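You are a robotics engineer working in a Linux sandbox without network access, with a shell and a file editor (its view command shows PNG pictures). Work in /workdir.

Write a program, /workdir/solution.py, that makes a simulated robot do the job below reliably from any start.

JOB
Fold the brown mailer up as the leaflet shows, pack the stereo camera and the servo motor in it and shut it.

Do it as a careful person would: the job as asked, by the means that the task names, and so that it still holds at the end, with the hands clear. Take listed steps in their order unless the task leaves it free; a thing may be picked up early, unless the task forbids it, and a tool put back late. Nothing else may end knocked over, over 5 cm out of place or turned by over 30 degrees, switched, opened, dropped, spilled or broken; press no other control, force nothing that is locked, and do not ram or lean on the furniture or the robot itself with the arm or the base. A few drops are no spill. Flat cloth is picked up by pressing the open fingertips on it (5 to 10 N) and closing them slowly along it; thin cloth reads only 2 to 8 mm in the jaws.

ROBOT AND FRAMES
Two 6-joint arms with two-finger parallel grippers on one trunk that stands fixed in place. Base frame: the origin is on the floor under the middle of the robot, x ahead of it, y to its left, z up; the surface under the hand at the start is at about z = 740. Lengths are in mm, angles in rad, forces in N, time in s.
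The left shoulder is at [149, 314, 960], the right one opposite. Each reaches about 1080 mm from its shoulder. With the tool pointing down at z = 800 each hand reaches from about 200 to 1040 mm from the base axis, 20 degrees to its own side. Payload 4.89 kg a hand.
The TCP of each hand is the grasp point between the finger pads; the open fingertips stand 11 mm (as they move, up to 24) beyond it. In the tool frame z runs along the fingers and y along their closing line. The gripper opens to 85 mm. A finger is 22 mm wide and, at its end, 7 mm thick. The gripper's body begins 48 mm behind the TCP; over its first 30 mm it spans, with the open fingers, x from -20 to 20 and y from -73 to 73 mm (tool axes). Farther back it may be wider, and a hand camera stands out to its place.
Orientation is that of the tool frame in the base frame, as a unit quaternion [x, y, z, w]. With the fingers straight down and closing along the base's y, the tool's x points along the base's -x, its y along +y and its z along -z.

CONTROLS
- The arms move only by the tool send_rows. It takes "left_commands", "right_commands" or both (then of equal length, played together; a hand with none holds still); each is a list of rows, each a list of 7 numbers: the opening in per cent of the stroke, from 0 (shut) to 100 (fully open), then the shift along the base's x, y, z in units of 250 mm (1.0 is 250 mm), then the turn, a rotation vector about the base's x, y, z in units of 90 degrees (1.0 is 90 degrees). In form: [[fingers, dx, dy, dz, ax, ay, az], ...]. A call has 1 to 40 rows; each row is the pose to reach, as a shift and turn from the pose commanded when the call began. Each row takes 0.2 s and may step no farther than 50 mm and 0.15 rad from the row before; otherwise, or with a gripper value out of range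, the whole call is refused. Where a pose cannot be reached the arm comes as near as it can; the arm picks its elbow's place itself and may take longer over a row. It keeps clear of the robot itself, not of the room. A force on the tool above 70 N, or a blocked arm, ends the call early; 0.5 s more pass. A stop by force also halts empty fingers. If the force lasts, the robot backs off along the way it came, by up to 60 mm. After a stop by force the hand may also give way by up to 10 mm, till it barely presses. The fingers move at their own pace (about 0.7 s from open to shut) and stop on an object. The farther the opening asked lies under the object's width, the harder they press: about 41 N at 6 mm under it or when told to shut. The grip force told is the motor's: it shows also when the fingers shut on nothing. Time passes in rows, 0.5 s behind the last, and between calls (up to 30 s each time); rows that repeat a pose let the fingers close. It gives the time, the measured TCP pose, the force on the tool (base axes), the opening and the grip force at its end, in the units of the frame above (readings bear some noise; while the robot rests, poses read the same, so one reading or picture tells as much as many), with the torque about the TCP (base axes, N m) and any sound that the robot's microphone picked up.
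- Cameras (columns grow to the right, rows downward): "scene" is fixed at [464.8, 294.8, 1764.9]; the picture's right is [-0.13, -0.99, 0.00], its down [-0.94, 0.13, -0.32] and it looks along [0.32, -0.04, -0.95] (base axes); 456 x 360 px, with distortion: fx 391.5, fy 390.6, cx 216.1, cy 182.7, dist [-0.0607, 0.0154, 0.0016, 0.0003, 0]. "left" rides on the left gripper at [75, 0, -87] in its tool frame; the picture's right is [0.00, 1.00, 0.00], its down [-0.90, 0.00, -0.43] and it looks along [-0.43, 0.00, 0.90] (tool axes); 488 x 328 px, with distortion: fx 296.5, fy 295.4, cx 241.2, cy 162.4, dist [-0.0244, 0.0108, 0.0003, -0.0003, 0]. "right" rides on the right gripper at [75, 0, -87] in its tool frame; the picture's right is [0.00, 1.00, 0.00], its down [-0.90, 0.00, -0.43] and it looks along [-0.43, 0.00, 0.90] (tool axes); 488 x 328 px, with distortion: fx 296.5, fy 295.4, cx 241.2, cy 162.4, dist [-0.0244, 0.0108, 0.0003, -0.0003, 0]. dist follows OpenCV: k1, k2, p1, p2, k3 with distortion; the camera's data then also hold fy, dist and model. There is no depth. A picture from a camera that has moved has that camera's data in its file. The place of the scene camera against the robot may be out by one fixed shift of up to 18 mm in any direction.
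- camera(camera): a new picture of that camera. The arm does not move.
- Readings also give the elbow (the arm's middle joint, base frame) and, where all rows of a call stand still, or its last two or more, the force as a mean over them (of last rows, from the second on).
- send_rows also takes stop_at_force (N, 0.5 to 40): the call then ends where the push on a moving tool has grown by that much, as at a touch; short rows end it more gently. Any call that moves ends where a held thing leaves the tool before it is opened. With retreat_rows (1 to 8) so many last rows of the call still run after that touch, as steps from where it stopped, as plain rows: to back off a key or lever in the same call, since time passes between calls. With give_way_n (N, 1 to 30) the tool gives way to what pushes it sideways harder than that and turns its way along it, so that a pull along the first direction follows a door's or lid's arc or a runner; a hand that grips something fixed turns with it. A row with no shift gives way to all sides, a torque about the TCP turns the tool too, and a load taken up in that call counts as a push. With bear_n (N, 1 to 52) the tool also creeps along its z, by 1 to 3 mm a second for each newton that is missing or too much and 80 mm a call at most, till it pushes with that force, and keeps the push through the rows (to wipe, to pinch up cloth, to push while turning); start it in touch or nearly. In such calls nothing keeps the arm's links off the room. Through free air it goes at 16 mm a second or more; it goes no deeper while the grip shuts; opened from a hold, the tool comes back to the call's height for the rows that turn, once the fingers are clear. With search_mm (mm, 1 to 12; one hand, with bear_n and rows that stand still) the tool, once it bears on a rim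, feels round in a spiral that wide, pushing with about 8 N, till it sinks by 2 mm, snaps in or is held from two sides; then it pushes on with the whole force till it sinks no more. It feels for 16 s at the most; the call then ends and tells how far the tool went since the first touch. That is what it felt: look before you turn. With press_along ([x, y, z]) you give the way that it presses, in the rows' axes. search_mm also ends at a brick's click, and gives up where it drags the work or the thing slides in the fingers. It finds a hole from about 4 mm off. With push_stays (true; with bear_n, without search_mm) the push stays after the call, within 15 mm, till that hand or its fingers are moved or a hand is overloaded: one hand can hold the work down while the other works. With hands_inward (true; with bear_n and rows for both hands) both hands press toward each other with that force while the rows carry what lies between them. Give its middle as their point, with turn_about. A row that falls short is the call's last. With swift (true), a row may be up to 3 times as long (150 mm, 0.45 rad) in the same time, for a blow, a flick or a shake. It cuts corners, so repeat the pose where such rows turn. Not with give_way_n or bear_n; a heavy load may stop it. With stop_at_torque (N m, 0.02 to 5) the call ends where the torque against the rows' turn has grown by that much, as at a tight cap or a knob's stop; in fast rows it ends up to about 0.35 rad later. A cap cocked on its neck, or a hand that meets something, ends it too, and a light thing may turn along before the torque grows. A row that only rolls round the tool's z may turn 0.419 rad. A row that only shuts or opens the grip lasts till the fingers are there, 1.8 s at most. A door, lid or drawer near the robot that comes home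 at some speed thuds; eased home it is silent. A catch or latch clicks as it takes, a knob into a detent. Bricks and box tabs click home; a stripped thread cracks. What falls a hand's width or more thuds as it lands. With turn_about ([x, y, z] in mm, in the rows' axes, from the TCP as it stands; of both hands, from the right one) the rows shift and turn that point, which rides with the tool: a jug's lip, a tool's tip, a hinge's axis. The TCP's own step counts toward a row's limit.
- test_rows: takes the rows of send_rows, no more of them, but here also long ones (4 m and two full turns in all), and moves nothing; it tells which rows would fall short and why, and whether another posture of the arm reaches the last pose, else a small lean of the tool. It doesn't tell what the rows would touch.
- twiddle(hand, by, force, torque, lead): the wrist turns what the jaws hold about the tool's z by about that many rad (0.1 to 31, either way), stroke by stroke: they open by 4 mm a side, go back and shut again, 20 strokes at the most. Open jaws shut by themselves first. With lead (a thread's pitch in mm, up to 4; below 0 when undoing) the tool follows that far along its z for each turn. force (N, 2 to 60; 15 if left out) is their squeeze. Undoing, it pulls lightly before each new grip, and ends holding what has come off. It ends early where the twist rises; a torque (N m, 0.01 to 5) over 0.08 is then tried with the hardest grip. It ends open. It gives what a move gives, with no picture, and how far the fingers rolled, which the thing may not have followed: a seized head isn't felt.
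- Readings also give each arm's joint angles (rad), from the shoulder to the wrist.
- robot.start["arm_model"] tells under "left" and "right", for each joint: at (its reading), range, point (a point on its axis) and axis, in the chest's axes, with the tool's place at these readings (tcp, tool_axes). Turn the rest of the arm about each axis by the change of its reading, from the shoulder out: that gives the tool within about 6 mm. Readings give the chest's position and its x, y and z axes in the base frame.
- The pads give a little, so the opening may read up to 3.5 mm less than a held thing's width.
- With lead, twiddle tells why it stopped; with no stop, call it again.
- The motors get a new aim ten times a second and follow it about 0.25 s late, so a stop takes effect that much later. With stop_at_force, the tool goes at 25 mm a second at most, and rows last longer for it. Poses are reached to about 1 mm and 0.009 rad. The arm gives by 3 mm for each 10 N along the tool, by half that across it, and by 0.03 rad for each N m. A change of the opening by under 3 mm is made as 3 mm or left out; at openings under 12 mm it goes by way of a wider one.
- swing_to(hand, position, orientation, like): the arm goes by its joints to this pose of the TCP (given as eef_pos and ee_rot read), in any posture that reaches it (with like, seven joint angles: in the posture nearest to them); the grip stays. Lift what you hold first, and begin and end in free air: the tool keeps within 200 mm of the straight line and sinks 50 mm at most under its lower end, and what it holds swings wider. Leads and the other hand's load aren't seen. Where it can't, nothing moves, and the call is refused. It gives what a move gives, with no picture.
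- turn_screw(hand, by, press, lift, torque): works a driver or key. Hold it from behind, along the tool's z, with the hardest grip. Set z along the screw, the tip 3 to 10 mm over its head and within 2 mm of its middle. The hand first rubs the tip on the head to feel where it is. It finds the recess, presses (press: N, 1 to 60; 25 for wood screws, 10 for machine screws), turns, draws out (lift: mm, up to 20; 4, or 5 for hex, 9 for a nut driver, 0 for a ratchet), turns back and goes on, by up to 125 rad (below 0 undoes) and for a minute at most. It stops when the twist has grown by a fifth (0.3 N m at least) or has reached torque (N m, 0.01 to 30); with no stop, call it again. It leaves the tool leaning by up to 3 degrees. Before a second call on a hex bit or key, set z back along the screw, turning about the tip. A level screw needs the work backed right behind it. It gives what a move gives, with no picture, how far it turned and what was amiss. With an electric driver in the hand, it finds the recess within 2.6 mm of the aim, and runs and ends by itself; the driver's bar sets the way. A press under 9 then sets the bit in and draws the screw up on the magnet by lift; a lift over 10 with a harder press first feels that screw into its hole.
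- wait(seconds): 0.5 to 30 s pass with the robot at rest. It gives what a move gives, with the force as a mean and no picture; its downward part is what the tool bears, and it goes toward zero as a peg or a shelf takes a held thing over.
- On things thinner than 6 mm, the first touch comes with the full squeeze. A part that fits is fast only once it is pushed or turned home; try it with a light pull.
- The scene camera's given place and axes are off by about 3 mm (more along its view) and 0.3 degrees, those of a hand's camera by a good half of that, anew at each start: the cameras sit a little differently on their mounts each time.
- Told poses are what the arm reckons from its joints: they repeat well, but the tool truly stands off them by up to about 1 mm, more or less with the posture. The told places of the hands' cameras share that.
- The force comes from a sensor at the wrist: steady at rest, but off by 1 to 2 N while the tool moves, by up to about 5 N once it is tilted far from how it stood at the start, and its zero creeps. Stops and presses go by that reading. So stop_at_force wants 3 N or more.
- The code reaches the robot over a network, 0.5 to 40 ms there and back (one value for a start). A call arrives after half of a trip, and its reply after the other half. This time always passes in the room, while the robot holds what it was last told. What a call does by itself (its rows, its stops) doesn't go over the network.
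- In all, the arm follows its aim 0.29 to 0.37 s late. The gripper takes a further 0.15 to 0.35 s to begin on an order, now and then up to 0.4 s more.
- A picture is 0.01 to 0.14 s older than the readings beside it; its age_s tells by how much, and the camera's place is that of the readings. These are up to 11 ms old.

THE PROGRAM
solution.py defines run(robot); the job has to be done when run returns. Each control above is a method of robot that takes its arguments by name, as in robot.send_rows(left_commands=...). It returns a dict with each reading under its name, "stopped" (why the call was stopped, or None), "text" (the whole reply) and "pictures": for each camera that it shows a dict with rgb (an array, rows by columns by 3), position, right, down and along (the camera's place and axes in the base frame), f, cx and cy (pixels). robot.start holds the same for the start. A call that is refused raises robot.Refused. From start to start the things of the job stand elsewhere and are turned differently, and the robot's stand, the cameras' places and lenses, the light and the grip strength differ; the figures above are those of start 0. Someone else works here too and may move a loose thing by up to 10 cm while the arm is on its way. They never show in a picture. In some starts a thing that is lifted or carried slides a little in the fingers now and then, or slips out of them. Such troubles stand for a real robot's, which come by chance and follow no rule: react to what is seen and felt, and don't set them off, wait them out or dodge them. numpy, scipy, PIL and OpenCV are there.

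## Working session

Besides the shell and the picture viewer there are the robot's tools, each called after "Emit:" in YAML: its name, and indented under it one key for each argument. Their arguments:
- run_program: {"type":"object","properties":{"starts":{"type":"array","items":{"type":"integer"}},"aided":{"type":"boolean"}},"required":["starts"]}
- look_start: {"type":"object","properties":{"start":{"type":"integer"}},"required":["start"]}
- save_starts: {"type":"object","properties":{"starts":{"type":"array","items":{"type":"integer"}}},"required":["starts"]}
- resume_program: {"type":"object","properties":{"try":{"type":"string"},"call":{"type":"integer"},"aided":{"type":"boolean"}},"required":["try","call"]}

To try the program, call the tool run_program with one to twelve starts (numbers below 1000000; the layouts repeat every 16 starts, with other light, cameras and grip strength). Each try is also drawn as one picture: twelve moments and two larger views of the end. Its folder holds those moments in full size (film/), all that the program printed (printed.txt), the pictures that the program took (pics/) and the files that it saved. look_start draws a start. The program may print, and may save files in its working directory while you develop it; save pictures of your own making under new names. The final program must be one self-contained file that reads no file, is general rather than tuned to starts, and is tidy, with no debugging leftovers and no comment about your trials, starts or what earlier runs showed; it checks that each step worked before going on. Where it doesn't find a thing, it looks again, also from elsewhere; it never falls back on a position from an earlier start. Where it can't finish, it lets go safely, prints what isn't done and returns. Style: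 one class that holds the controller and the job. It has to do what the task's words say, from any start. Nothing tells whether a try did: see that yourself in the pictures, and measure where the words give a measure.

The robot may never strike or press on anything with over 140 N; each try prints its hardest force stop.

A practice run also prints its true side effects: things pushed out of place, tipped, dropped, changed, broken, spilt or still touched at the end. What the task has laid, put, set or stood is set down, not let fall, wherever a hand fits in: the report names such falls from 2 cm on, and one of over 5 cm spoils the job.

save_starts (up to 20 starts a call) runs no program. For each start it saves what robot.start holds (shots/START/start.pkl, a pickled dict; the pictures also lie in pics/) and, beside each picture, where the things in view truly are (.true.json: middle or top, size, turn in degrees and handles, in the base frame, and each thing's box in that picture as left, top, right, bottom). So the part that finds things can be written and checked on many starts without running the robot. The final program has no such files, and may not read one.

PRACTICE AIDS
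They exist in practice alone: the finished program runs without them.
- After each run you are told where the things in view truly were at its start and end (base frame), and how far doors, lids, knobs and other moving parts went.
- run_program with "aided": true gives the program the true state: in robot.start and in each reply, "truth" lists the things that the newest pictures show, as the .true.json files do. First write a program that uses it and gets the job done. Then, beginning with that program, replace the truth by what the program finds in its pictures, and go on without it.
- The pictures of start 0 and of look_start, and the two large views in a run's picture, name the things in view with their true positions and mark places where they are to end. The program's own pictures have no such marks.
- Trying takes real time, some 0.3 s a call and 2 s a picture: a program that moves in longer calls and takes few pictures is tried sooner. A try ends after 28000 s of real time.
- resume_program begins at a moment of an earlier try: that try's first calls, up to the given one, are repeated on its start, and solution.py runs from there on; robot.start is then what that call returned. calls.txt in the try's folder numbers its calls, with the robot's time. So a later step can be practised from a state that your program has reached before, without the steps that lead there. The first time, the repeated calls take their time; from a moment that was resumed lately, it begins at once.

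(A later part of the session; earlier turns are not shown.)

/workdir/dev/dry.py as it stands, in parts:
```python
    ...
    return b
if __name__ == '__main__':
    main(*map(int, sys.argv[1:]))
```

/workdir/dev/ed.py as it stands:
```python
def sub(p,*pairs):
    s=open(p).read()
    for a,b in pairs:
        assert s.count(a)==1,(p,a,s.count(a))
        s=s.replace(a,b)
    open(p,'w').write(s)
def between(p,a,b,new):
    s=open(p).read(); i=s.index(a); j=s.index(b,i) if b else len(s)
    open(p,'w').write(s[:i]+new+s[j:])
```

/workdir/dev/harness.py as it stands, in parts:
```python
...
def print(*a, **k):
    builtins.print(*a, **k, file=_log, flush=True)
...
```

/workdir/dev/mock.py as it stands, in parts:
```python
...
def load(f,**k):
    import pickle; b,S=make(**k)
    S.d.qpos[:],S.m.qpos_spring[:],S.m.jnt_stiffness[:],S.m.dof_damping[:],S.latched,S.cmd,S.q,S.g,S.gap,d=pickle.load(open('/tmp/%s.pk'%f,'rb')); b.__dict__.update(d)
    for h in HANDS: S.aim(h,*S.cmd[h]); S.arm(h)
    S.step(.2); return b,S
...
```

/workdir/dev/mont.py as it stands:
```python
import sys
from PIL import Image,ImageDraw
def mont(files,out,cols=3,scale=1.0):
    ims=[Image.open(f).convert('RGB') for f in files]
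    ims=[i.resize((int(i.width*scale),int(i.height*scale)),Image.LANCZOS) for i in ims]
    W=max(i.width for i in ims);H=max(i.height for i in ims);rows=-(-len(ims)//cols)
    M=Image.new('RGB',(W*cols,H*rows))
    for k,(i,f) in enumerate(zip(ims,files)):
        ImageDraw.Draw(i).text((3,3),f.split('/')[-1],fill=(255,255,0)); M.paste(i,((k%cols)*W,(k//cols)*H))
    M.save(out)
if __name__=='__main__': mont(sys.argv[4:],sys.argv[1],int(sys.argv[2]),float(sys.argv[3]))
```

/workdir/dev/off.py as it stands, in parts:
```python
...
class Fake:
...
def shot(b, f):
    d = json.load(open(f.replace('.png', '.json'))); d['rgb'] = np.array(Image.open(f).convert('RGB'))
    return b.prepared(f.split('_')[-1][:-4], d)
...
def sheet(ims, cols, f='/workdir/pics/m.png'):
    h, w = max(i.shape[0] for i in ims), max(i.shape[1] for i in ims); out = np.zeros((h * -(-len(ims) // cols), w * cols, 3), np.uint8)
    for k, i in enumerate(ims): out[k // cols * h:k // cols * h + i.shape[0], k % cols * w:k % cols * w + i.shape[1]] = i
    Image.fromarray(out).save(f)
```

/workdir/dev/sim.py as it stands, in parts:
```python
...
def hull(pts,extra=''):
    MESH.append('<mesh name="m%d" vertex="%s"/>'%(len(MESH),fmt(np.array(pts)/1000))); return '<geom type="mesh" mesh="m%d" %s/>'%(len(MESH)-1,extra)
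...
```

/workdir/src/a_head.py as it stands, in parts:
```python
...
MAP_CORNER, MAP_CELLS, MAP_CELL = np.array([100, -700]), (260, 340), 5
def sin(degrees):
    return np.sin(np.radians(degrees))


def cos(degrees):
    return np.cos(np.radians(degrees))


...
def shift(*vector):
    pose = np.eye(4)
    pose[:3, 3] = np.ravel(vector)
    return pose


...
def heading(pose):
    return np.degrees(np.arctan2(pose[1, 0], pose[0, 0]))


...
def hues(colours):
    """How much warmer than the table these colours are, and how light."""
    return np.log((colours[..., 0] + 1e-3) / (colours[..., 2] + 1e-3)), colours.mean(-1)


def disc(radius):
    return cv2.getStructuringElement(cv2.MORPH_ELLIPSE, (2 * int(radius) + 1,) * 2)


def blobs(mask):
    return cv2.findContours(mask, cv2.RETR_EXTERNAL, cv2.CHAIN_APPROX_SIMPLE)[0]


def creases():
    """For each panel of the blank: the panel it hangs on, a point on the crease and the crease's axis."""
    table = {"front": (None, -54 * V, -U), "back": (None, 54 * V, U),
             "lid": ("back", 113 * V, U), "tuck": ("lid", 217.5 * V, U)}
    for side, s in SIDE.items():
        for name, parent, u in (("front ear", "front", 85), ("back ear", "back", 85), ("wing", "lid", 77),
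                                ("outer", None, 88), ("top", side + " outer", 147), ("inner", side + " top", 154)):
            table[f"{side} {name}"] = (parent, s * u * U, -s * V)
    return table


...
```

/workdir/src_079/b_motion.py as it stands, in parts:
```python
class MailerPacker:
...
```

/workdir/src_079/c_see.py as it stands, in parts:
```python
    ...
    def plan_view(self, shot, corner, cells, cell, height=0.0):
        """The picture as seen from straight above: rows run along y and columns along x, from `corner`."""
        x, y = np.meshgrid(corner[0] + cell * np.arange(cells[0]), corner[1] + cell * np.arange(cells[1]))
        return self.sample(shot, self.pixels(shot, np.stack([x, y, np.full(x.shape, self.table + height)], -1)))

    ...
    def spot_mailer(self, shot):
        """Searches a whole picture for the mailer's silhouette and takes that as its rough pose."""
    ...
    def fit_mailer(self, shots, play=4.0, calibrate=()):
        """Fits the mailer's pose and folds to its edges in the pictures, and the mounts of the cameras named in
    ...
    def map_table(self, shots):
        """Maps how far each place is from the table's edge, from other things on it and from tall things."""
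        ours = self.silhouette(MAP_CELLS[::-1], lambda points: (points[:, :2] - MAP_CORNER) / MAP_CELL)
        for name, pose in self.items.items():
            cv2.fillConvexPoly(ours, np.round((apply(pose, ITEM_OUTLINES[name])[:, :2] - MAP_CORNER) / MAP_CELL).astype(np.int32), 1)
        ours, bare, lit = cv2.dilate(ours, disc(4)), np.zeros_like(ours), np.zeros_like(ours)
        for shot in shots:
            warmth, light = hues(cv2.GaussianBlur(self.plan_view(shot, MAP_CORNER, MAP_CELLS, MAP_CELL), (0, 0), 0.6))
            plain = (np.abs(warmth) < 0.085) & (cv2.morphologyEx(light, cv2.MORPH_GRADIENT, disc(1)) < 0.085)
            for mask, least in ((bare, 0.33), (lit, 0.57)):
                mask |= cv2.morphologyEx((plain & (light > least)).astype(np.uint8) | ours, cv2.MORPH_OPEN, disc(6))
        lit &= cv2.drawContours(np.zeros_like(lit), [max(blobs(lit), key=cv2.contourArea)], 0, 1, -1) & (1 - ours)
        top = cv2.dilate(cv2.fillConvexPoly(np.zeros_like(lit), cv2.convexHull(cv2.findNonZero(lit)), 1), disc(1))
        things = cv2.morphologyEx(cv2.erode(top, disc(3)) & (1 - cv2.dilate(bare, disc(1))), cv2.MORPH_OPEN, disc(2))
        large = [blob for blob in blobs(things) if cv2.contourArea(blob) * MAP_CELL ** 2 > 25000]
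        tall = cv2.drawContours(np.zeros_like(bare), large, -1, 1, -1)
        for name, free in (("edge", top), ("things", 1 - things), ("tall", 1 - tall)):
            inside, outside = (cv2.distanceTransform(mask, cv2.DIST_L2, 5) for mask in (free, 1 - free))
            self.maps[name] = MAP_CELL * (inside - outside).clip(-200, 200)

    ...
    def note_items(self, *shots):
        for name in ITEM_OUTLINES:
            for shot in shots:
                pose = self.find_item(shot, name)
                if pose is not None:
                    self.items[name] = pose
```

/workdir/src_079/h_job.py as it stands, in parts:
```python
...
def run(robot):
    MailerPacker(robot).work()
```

```bash
cd /workdir && cat runs/082_start20191/printed.txt; wc -l runs/082_start20191/calls.txt; sed -n 225,330p runs/082_start20191/calls.txt | cut -c1-170
```

```text
Stopped, because the mailer isn't to be found.  Not done: pack camera, pack servo, fold wings, shut
501 runs/082_start20191/calls.txt
225 559.8 s send_rows
226 561.3 s send_rows
227 562.7 s send_rows
228 563.8 s send_rows
229 570.9 s send_rows
230 570.9 s camera
231 572.0 s send_rows
232 575.2 s send_rows
233 579.0 s send_rows
234 580.0 s send_rows
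235 581.1 s send_rows
236 582.4 s send_rows
237 583.8 s send_rows
238 585.3 s send_rows
239 586.4 s send_rows
240 588.1 s send_rows
241 588.1 s camera
242 589.0 s send_rows
243 592.2 s send_rows
244 595.6 s send_rows
245 596.7 s send_rows
246 597.7 s send_rows
247 599.0 s send_rows
248 600.5 s send_rows
249 601.9 s send_rows
250 603.0 s send_rows
251 604.7 s send_rows
252 604.7 s camera
253 605.6 s send_rows
254 608.8 s send_rows
255 612.5 s send_rows
256 613.5 s send_rows
257 614.6 s send_rows
258 615.8 s send_rows
259 617.3 s send_rows
260 618.8 s send_rows
261 619.8 s send_rows
262 621.5 s send_rows
263 621.5 s camera
264 622.4 s send_rows
265 625.7 s send_rows
266 629.1 s send_rows
267 630.2 s send_rows
268 637.7 s send_rows
269 637.7 s camera
270 642.4 s send_rows
271 642.4 s camera
272 645.9 s send_rows
273 647.4 s send_rows
274 647.4 s camera
275 649.0 s send_rows
276 652.6 s send_rows
277 654.0 s send_rows
278 655.5 s send_rows
279 656.5 s send_rows
280 659.0 s send_rows
281 659.0 s camera
282 662.4 s send_rows
283 662.4 s camera
284 663.2 s send_rows
285 666.5 s send_rows
286 671.0 s send_rows
287 672.0 s send_rows
288 676.7 s send_rows
289 677.9 s send_rows
290 679.4 s send_rows
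291 680.9 s send_rows
292 681.9 s send_rows
293 686.5 s send_rows
294 686.5 s camera
295 687.4 s send_rows
296 690.7 s send_rows
297 696.1 s send_rows
298 697.1 s send_rows
299 698.2 s send_rows
300 699.7 s send_rows
301 701.1 s send_rows
302 702.6 s send_rows
303 703.7 s send_rows
304 705.2 s send_rows
305 705.2 s camera
306 706.3 s send_rows
307 709.5 s send_rows
308 713.4 s send_rows
309 714.5 s send_rows
310 715.5 s send_rows
311 716.8 s send_rows
312 718.2 s send_rows
313 719.7 s send_rows
314 720.8 s send_rows
315 722.4 s send_rows
316 722.4 s camera
317 723.3 s send_rows
318 726.5 s send_rows
319 731.5 s send_rows
320 732.5 s send_rows
321 733.6 s send_rows
322 734.8 s send_rows
323 736.3 s send_rows
324 737.8 s send_rows
325 738.8 s send_rows
326 740.4 s send_rows
327 740.4 s camera
328 741.2 s send_rows
329 744.5 s send_rows
330 748.4 s send_rows
```

View /workdir/runs/082_start20191/film.png

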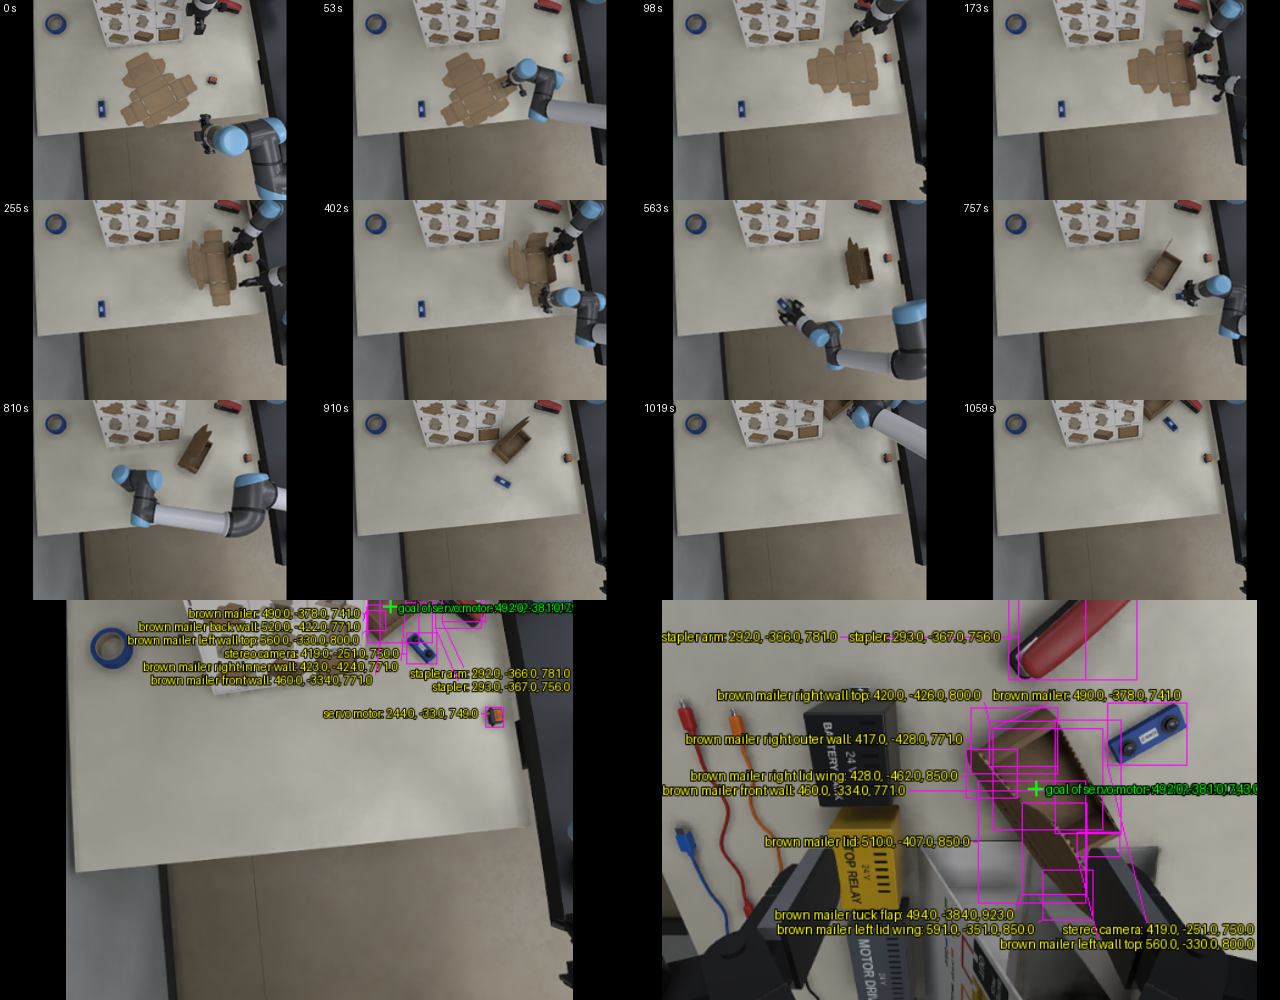

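```bash
cd /workdir && grep camera runs/082_start20191/calls.txt | awk '{printf "%s@%s ",$1,$2}'; echo; ls runs/082_start20191/pics/*.png | xargs -n1 basename | tr '\n' ' '; ls runs/082_start20191/film
```

```text
2@3.9 4@7.6 6@11.5 8@16.4 10@20.2 21@43.6 28@66.5 38@90.2 41@98.0 43@103.1 45@109.3 50@119.2 58@133.0 70@160.9 79@178.4 86@197.9 96@225.8 116@279.0 145@351.4 147@353.4 156@375.5 164@392.5 171@412.9 184@439.3 186@442.9 191@454.1 194@459.9 204@492.4 217@534.5 219@542.8 230@570.9 241@588.1 252@604.7 263@621.5 269@637.7 271@642.4 274@647.4 281@659.0 283@662.4 294@686.5 305@705.2 316@722.4 327@740.4 333@756.6 336@764.7 339@769.7 346@781.4 350@786.2 358@795.2 371@819.5 382@837.5 393@853.9 404@870.4 410@882.8 413@889.4 416@894.4 422@904.9 424@909.7 426@914.5 428@917.1 439@935.5 450@952.0 461@968.7 472@985.5 479@1009.5 481@1014.3 484@1019.2 490@1033.2 492@1038.0 494@1042.8 496@1047.2 498@1052.5 500@1057.2 
000_left.png 000_right.png 000_scene.png 002_scene.png 004_left.png 007_left.png 009_left.png 012_left.png 026_left.png 037_left.png 050_left.png 054_right.png 056_right.png 059_right.png 065_left.png 074_left.png 089_right.png 100_left.png 109_left.png 121_left.png 144_left.png 177_right.png 179_right.png 189_right.png 198_left.png 206_left.png 220_left.png 222_left.png 228_left.png 231_right.png 242_left.png 257_left.png 259_left.png 271_left.png 282_left.png 294_left.png 305_left.png 312_scene.png 314_left.png 317_scene.png 324_left.png 326_left.png 338_left.png 349_left.png 361_left.png 372_left.png 379_scene.png 382_left.png 385_scene.png 392_left.png 396_left.png 404_left.png 418_left.png 429_left.png 441_left.png 452_left.png 458_scene.png 461_left.png 464_scene.png 470_left.png 472_scene.png 474_left.png 476_left.png 487_left.png 498_left.png 510_left.png 521_left.png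 528_scene.png 530_left.png 533_scene.png 539_left.png 541_scene.png 543_left.png 545_scene.png 547_left.png 549_scene.png 00_0s.png
01_53s.png
02_98s.png
03_173s.png
04_255s.png
05_402s.png
06_563s.png
07_757s.png
08_810s.png
09_910s.png
10_1019s.png
11_1059s.png
```

```bash
cd /workdir/runs/082_start20191/pics && python3 /workdir/dev/mont.py /workdir/pics/m.png 4 1.0 257_left.png 259_left.png 271_left.png 282_left.png 294_left.png 305_left.png 312_scene.png 314_left.png 317_scene.png 324_left.png 326_left.png 338_left.png 349_left.png 372_left.png 379_scene.png 382_left.png
```

```text
(no output)
```

View /workdir/pics/m.png

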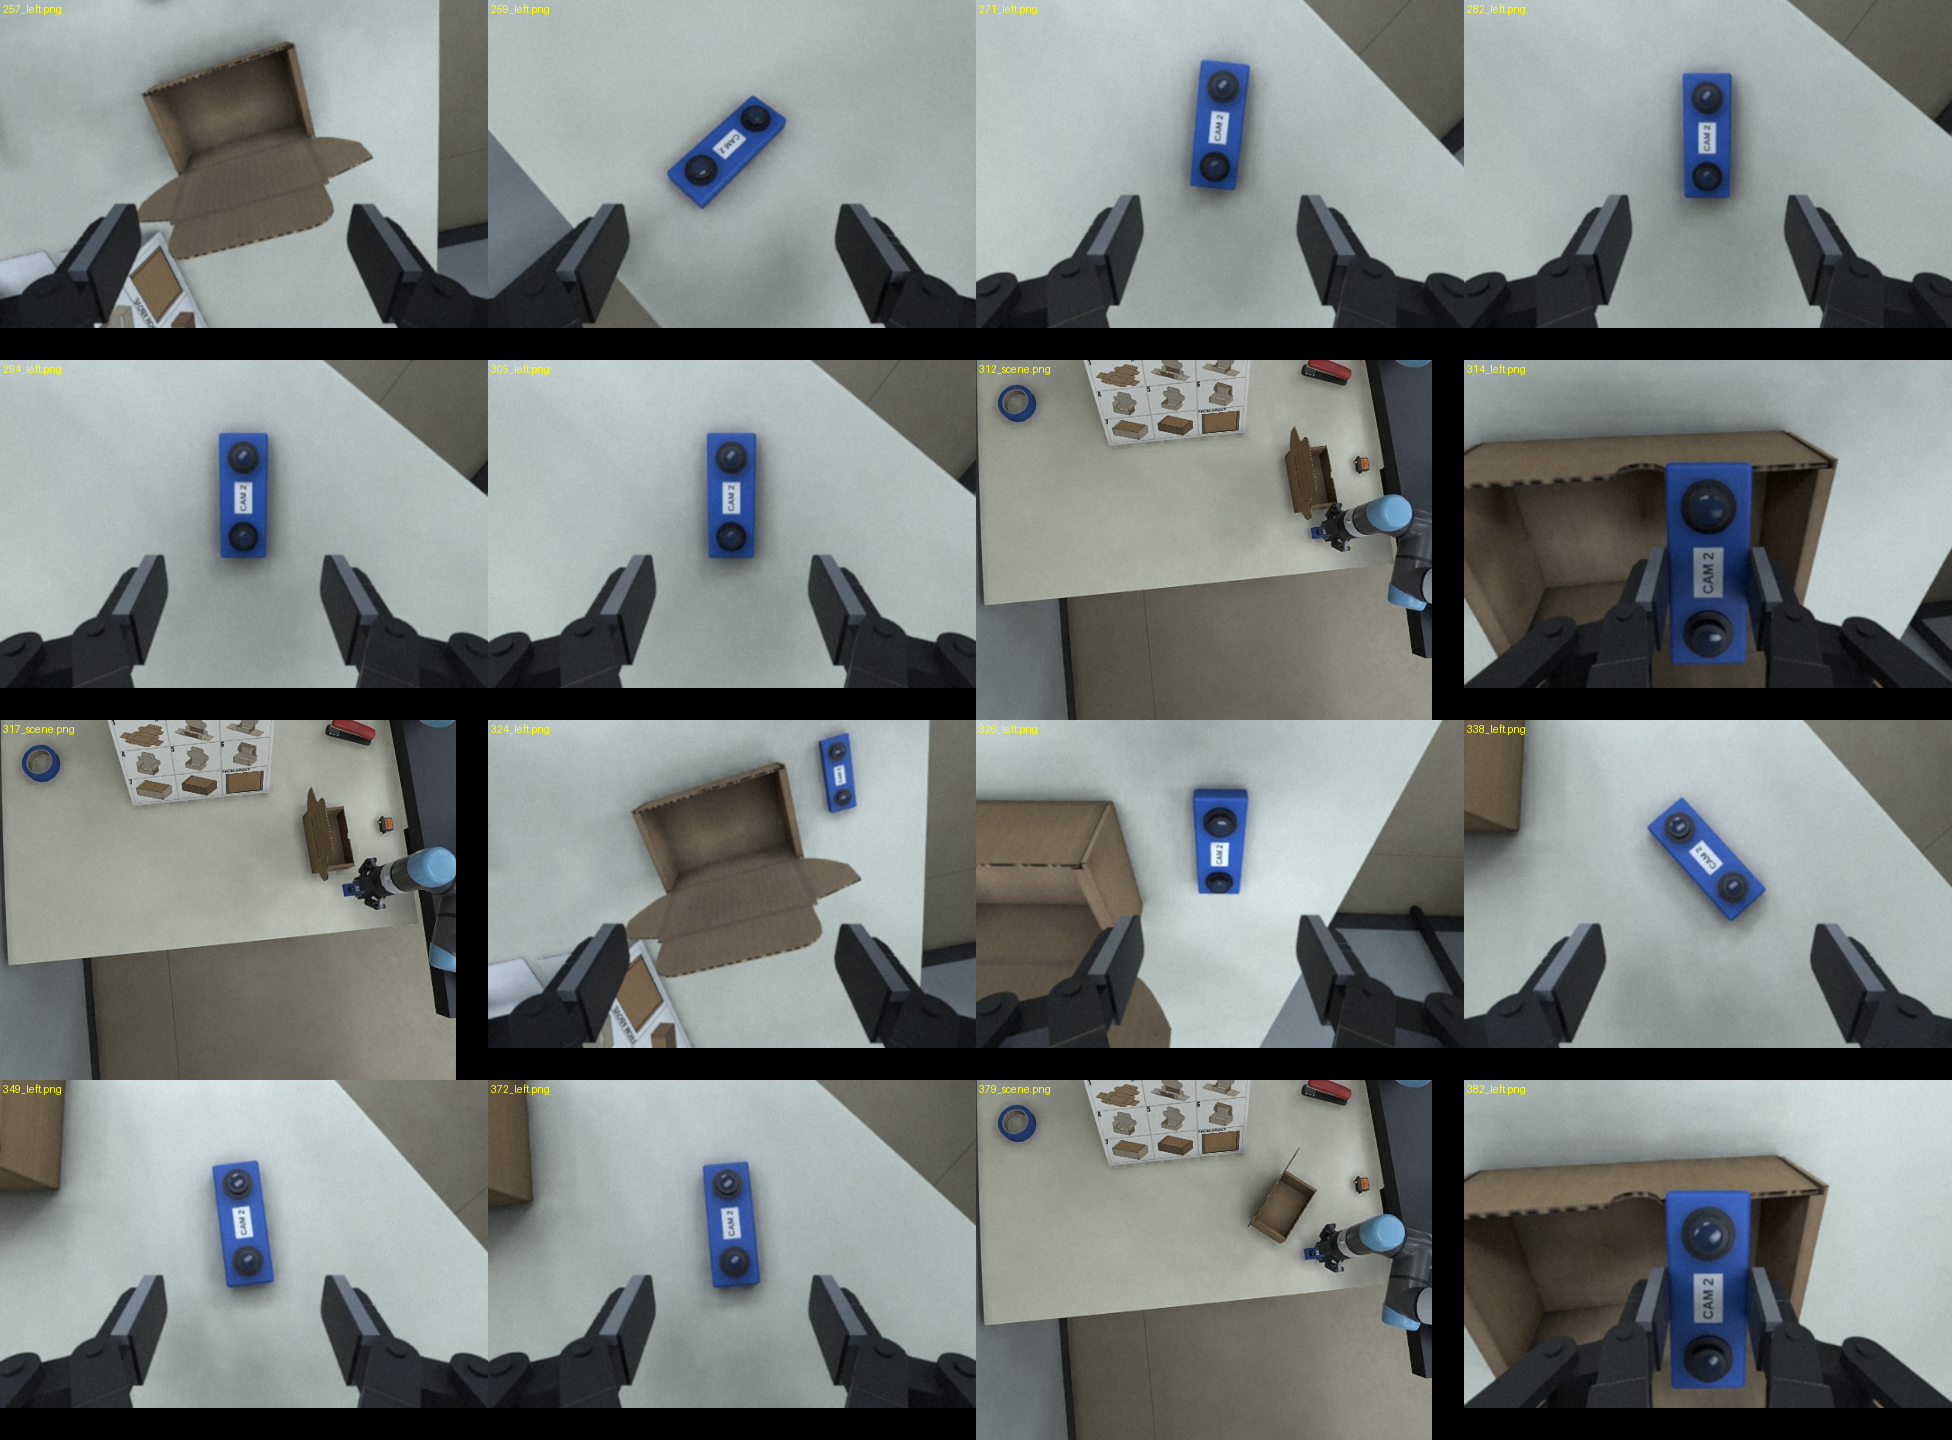

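```bash
cd /workdir && cat > dev/v_grasp.py <<'EOF'
exec(open('/workdir/dev/off.py').read())
for f in sys.argv[1:]:
    d=json.load(open(f)); print({k:d[k] for k in ('position','along','down')})
    pose=shift(d['position']); pose[:3,:3]=np.column_stack([d['right'],d['down'],d['along']])
    cam=shift(75,0,-87); cam[:3,:3]=np.array([[0,1,0],[-.9,0,-.43],[-.43,0,.9]]).T
    t=pose@np.linalg.inv(cam); print('  tcp',t[:3,3],'z',np.round(t[:3,2]*100),'lean %.0f'%np.degrees(np.arccos(-t[2,2]/np.linalg.norm(t[:3,2]))),'heading %.0f'%heading(t), 'tip', (t@shift(115*W))[:3,3])
EOF
python3 dev/v_grasp.py runs/082_start20191/pics/{259,271,282,294,305,326,338,349,372}_left.json | grep tcp; ls runs/075_start47/state*
```

```text
  tcp [1009.9  227.9  822.2] z [ 52. -58. -63.] lean 51 heading -47 tip [1069.8  160.6  750.2]
  tcp [858.1 149.3 860.2] z [-16.  18. -97.] lean 14 heading 132 tip [839.4 170.5 748.4]
  tcp [846.7 147.8 860.8] z [-14.  20. -97.] lean 14 heading 126 tip [830.2 170.8 749.1]
  tcp [846.6 147.9 860.6] z [-14.  20. -97.] lean 14 heading 126 tip [830.1 171.  748.8]
  tcp [846.8 147.8 860.2] z [-14.  20. -97.] lean 14 heading 126 tip [830.3 170.9 748.5]
  tcp [371.  162.5 857.6] z [ 37.   1. -93.] lean 22 heading -177 tip [414.  163.6 750.6]
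  tcp [750.4 115.8 846. ] z [-39.  32. -87.] lean 30 heading 141 tip [705.9 152.4 746.1]
  tcp [752.7 114.7 851.7] z [-39.  32. -87.] lean 30 heading 141 tip [708.  151.1 751.8]
  tcp [758.6 110.7 851.3] z [-35.  36. -87.] lean 30 heading 134 tip [718.9 152.1 751.3]
runs/075_start47/state_bring_blank.pk
runs/075_start47/state_clear_work_spot.pk
runs/075_start47/state_end.pk
runs/075_start47/state_fold_back_wall.pk
runs/075_start47/state_fold_front_wall.pk
runs/075_start47/state_fold_left_ears.pk
runs/075_start47/state_fold_right_ears.pk
runs/075_start47/state_fold_wings.pk
runs/075_start47/state_lock_left_wall.pk
runs/075_start47/state_lock_right_wall.pk
runs/075_start47/state_pack_camera.pk
runs/075_start47/state_pack_servo.pk
runs/075_start47/state_raise_side_walls.pk
runs/075_start47/state_shut.pk
runs/075_start47/state_survey.pk
```

```bash
cd /workdir && cat > dev/v_map.py <<'EOF'
"""v_map.py run...: the survey's maps, rebuilt from a final run's pictures"""
exec(open('/workdir/dev/off.py').read())
import os
def survey(d):
    n=int(d.split('start')[1]); b=MailerPacker(Fake(n%16))
    fs=sorted(glob.glob(d+'/pics/*.png'))[3:7]
    scene,near,a,c=[shot(b,f) for f in fs]
    b.spot_mailer(scene); b.fit_mailer([scene],5); rough=b.box
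    b.fit_mailer([a,c],10,['left'])
    b.mounts["scene"][:3] += (b.box - rough)[:3, 3] @ scene["pose"][:3, :3]
    b.fit_mailer([scene], 1, ["scene"]); b.note_items(near,scene); b.map_table([scene,near])
    return b,scene,near
def show(b,scene,near):
    ims=[]
    for s in (scene,near):
        im=np.clip(b.plan_view(s,MAP_CORNER,MAP_CELLS,MAP_CELL)*190,0,255).astype(np.uint8); im=np.ascontiguousarray(im)
        for k,col in (('edge',(0,255,0)),('things',(255,255,0)),('tall',(255,0,0))):
            m=(b.maps[k]<0 if k!='edge' else b.maps[k]>0).astype(np.uint8)
            cv2.drawContours(im,cv2.findContours(m,cv2.RETR_LIST,cv2.CHAIN_APPROX_SIMPLE)[0],-1,col,1)
        ims.append(im[::-1])
    return ims
if __name__=='__main__':
    ims=[]
    for r in sys.argv[1:]:
        for d in sorted(glob.glob('/workdir/runs/'+r)):
            b,s,n=survey(d); i=show(b,s,n); i[0]=cv2.putText(np.ascontiguousarray(i[0]),d.split('/')[-1],(3,14),0,.45,(255,255,255)); ims+=i
    if len(ims)<=4: ims=[cv2.resize(i,None,fx=2,fy=2) for i in ims]
    sheet(ims,min(len(ims),8))
EOF
python3 dev/v_map.py 082_start20191
```

```text
(no output)
```

View /workdir/pics/m.png

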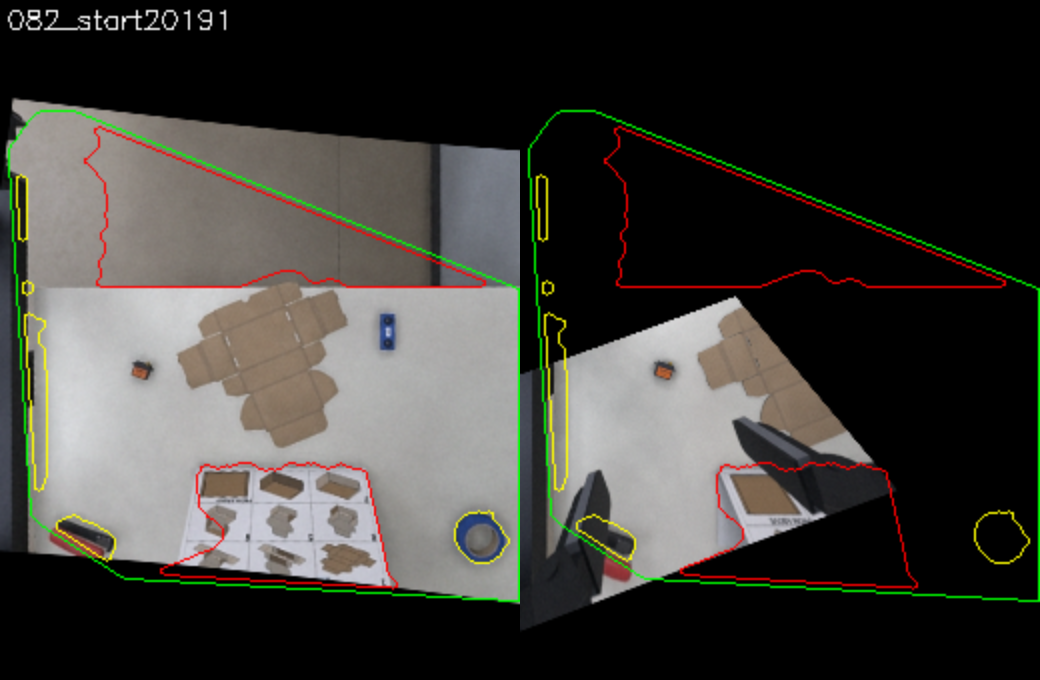

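```bash
cd /workdir && cat > dev/v_map2.py <<'EOF'
"""caches the plan views of all surveys so far"""
__name__='x'
exec(open('/workdir/dev/v_map.py').read())
from multiprocessing import Pool
os.makedirs('/workdir/dev/plans',exist_ok=True)
seen={}
for d in sorted(glob.glob('/workdir/runs/0*')):
    fs=[os.path.basename(f)[4:-4] for f in sorted(glob.glob(d+'/pics/*.png'))[3:7]]
    if int(os.path.basename(d)[:3])>=50 and fs==['scene','left','left','left'] and os.path.exists(d+'/pics/002_scene.png'): seen[int(d.split('start')[1])]=d
def one(n):
    f='/workdir/dev/plans/%d.pk'%n
    if os.path.exists(f): return
    try: b,s,near=survey(seen[n])
    except Exception as e: print(n,e); return
    pickle.dump(({k:v for k,v in b.__dict__.items() if k not in('robot','now','truth')},[{**x,'rgb':x['rgb'].astype(np.float16)} for x in (s,near)]),open(f,'wb'))
import __main__; __main__.one=one; one.__module__='__main__'
Pool(2).map(one,list(seen)); print(len(seen),sorted(seen))
EOF
time python3 dev/v_map2.py
python3 - <<'EOF'
exec(open('/workdir/dev/off.py').read())
st,shots=pickle.load(open('/workdir/dev/plans/20191.pk','rb')); b=MailerPacker.__new__(MailerPacker); b.__dict__.update(st)
s={**shots[0],'rgb':shots[0]['rgb'].astype(np.float32)}
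w,l=hues(cv2.GaussianBlur(b.plan_view(s,MAP_CORNER,MAP_CELLS,MAP_CELL),(0,0),.6))
for y in (150,250,265,270,275,280,290,350,450,600):
    r=(y+700)//5; print(y,' '.join('%3.0f/%-3.0f'%(100*l[r,c],100*w[r,c]) for c in (12,16,20,25,30,40,50,70,100,200)))
EOF
```

```text
66 [17, 18, 19, 21, 23, 25, 26, 28, 29, 30, 31, 32, 33, 34, 35, 36, 37, 38, 39, 40, 41, 42, 43, 44, 45, 46, 47, 48, 51, 52, 54, 55, 56, 62, 67, 70, 78, 83, 86, 94, 99, 102, 1001, 1210, 1315, 1413, 2002, 3003, 4004, 5005, 6006, 7007, 8008, 9009, 20006, 20030, 20035, 20048, 20071, 20092, 20097, 20114, 20132, 20152, 20171, 20191]
150  17/0    74/5    83/0   100/-1  107/-2  104/-1  100/-0  101/-1   96/4    86/0  
250  17/-0   73/4    78/1    92/-1   95/-1   96/-1   97/0   108/-1  109/-1   93/0  
265  16/3    72/5    77/0    90/-1   94/0    96/-1   98/0   107/-1  109/-1   94/1  
270  16/0    73/5    76/1    90/-1   93/1    97/0    99/0   107/-1  110/-1   95/1  
275  16/-1   75/6    76/4    88/1    90/2    95/2    96/1   102/0   104/0    91/1  
280  17/2    76/6    79/5    77/4    78/4    80/4    78/6    78/4    72/6    67/6  
290  16/3    76/7    76/5    74/6    73/6    72/7    72/9    66/10   56/12   44/18 
350  16/-1   78/6    77/6    77/6    76/6    76/6    73/8    70/10   61/12   47/17 
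450  15/5    80/6    81/6    81/5    80/6    78/6    77/8    69/9    60/13   46/16 
600  82/6    82/7    82/7    81/6    82/7    78/9    79/7    69/10   60/13   45/15 
real	0m52.093s
user	1m31.225s
sys	0m3.113s
```

```bash
cd /workdir && cat > dev/v_map3.py <<'EOF'
__name__='x'
exec(open('/workdir/dev/v_map.py').read())
ns=[int(a) for a in sys.argv[1:]] or sorted((int(os.path.basename(f)[:-3]) for f in glob.glob('/workdir/dev/plans/*.pk')),key=lambda n:(n%16 not in (4,6,8,11,12,14,15),n%16,n))
ims=[]
for n in ns:
    st,shots=pickle.load(open('/workdir/dev/plans/%d.pk'%n,'rb')); b=MailerPacker.__new__(MailerPacker); b.__dict__.update(st)
    shots=[{**s,'rgb':s['rgb'].astype(np.float32)} for s in shots]; b.maps={}; b.map_table(shots)
    i=np.ascontiguousarray(show(b,*shots)[0]); i=cv2.resize(i,None,fx=.68,fy=.68,interpolation=cv2.INTER_AREA) if len(ns)>24 else i
    ims.append(cv2.putText(i,'%d L%d'%(n,n%16),(3,12),0,.4,(255,255,255)))
sheet(ims,11 if len(ns)>24 else min(len(ns),6))
EOF
python3 dev/v_map3.py
```

```text
(no output)
```

View /workdir/pics/m.png

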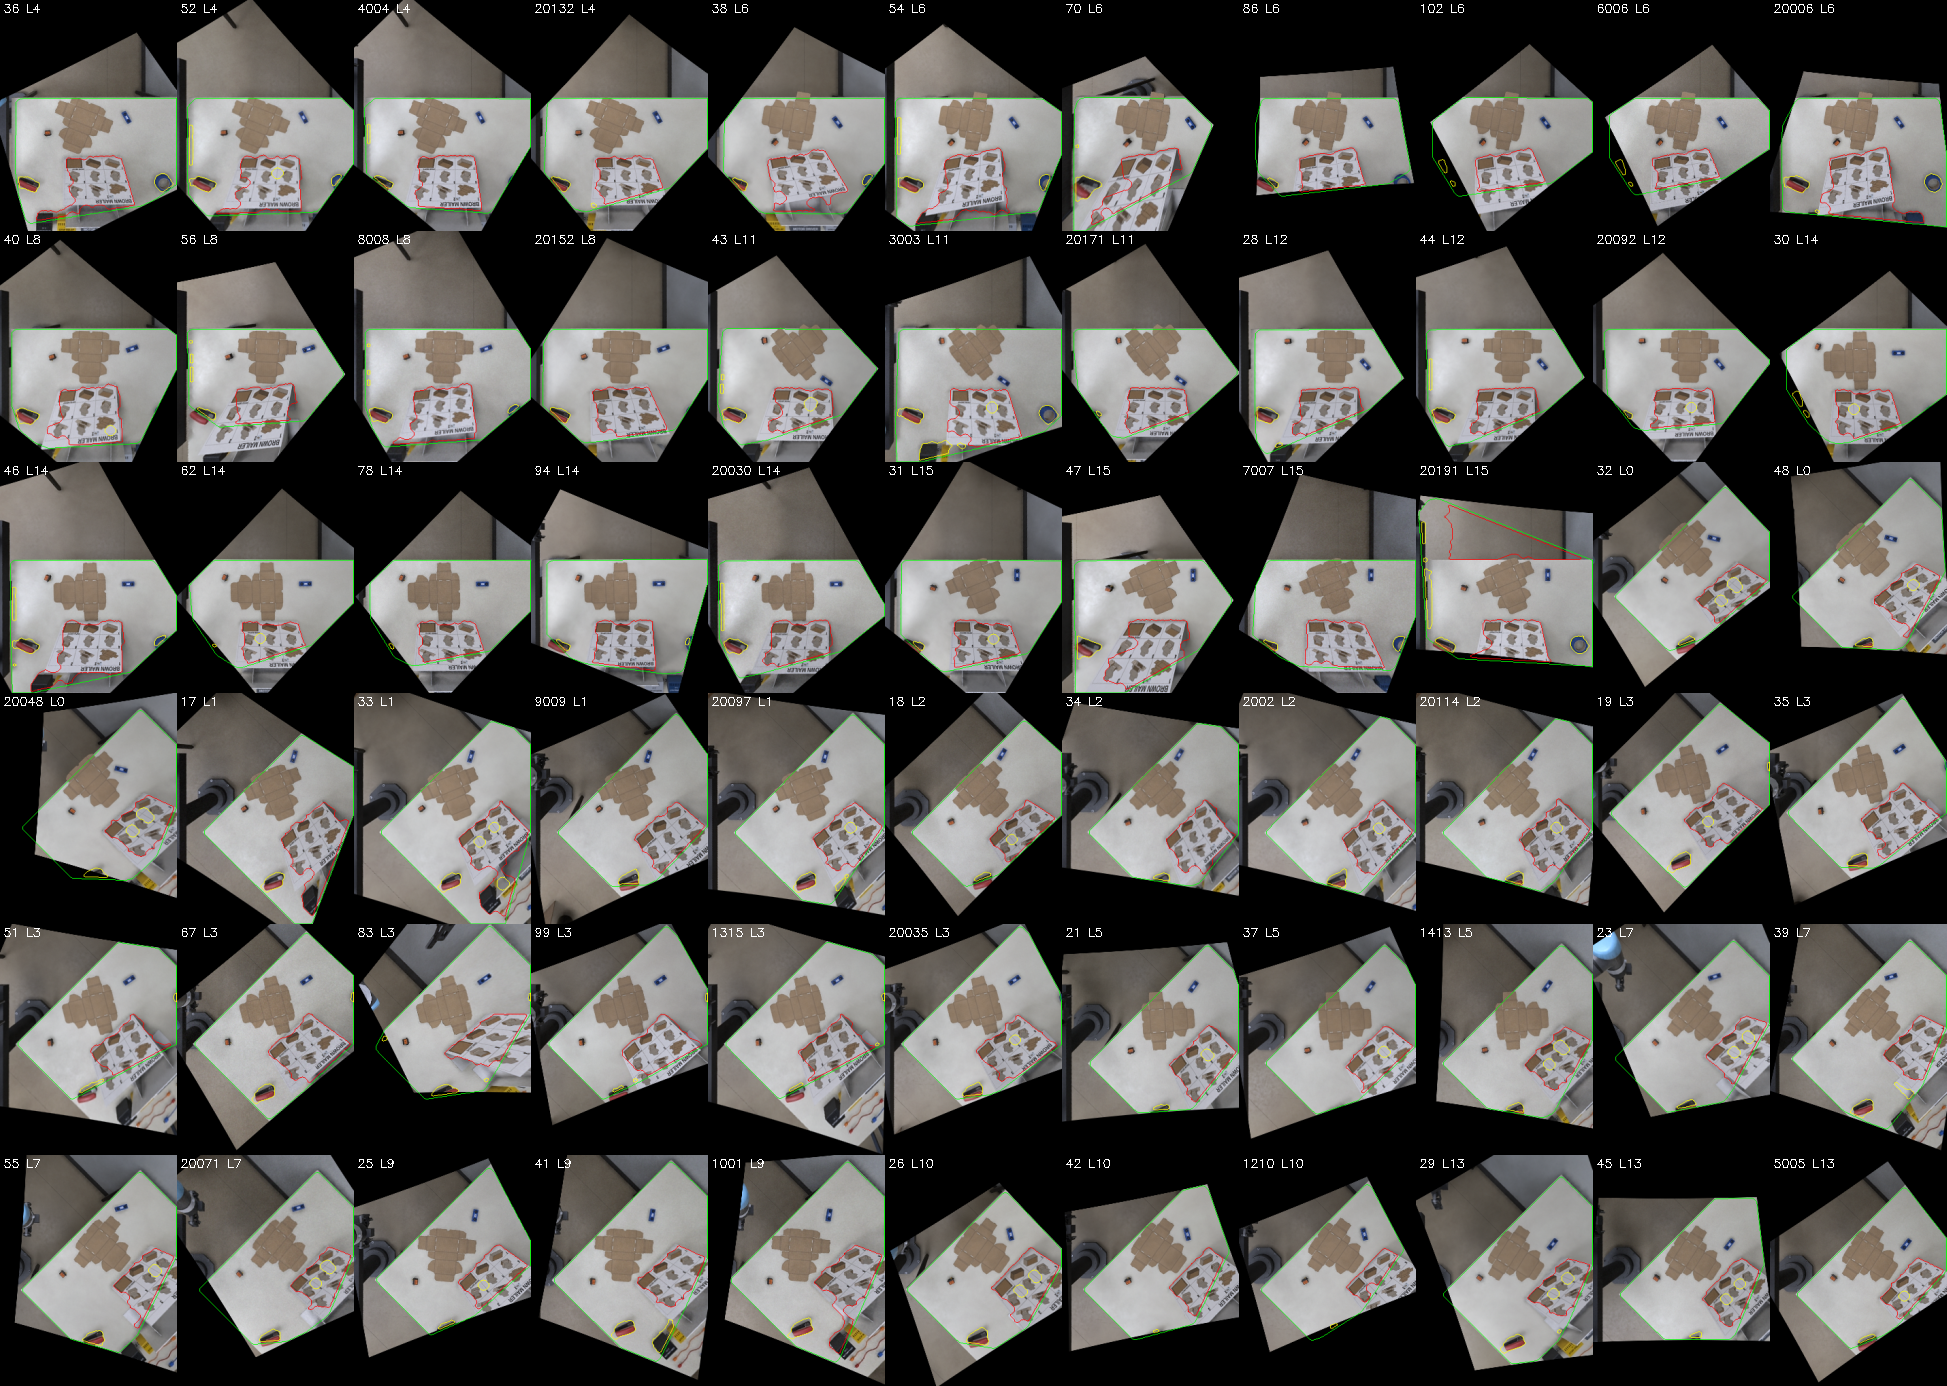

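```bash
cd /workdir && python3 - <<'EOF'
exec(open('/workdir/dev/ed.py').read())
sub('src/a_head.py',('''def creases():''','''def hull(mask):
    return cv2.fillConvexPoly(np.zeros_like(mask), cv2.convexHull(cv2.findNonZero(mask)), 1)


def trimmed(table, floor):
    """Glare makes the floor look like table.  A straight cut takes that off if more plain floor goes with it."""
    cells, best = np.nonzero(hull(table)), (200, [])
    for angle in range(360):
        depth = cells[0] * sin(angle) + cells[1] * cos(angle)
        depth = (depth - depth.min()).astype(int)
        gain = np.cumsum(np.bincount(depth, floor[cells].astype(int) - table[cells]))
        best = (gain.max(), depth <= gain.argmax()) if gain.max() > best[0] else best
    table = table.copy()
    table[cells[0][best[1]], cells[1][best[1]]] = 0
    return table


def creases():'''))
between('src/c_see.py','        ours, bare, lit = cv2.dilate(ours, disc(4))','        things = cv2.morphologyEx','''        ours, (smooth, bare, lit) = cv2.dilate(ours, disc(4)), np.zeros((3, *ours.shape), np.uint8)
        for shot in shots:
            warmth, light = hues(cv2.GaussianBlur(self.plan_view(shot, MAP_CORNER, MAP_CELLS, MAP_CELL), (0, 0), 0.6))
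            even = cv2.morphologyEx(light, cv2.MORPH_GRADIENT, disc(1)) < 0.085
            for mask, least, tint in ((smooth, 0.3, 0.5), (bare, 0.33, 0.085), (lit, 0.57, 0.085)):
                mask |= cv2.morphologyEx((even & (light > least) & (np.abs(warmth) < tint)) | ours, cv2.MORPH_OPEN, disc(6))
        lit &= cv2.drawContours(np.zeros_like(lit), [max(blobs(lit), key=cv2.contourArea)], 0, 1, -1) & (1 - ours)
        top = cv2.dilate(hull(trimmed(trimmed(lit, smooth > bare), smooth > bare)), disc(1))
''')
EOF
cat > dev/v_map4.py <<'EOF'
"""compares maps with the cached ones"""
__name__='x'
exec(open('/workdir/dev/v_map.py').read())
for f in sorted(glob.glob('/workdir/dev/plans/*.pk')):
    st,shots=pickle.load(open(f,'rb')); b=MailerPacker.__new__(MailerPacker); b.__dict__.update(st); old=b.maps
    shots=[{**s,'rgb':s['rgb'].astype(np.float32)} for s in shots]; b.maps={}; t=time.process_time(); b.map_table(shots); t=time.process_time()-t
    d={k:int(((old[k]>0)!=(b.maps[k]>0)).sum()) for k in old}
    if any(d.values()): print(os.path.basename(f),d,'%.1fs'%t)
EOF
python3 dev/v_map4.py; python3 dev/v_map3.py 20191 70 83 56
```

```text
17.pk {'edge': 0, 'things': 1, 'tall': 1} 0.2s
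19.pk {'edge': 0, 'things': 1, 'tall': 0} 0.2s
20114.pk {'edge': 0, 'things': 8, 'tall': 8} 0.2s
20191.pk {'edge': 12402, 'things': 8438, 'tall': 7930} 0.3s
26.pk {'edge': 0, 'things': 4, 'tall': 4} 0.2s
43.pk {'edge': 0, 'things': 8, 'tall': 8} 0.2s
45.pk {'edge': 0, 'things': 10, 'tall': 10} 0.2s
46.pk {'edge': 2, 'things': 1, 'tall': 0} 0.3s
47.pk {'edge': 0, 'things': 3, 'tall': 3} 0.2s
51.pk {'edge': 0, 'things': 33, 'tall': 33} 0.2s
52.pk {'edge': 41, 'things': 55, 'tall': 0} 0.3s
70.pk {'edge': 49, 'things': 0, 'tall': 0} 0.2s
99.pk {'edge': 0, 'things': 2, 'tall': 2} 0.3s
```

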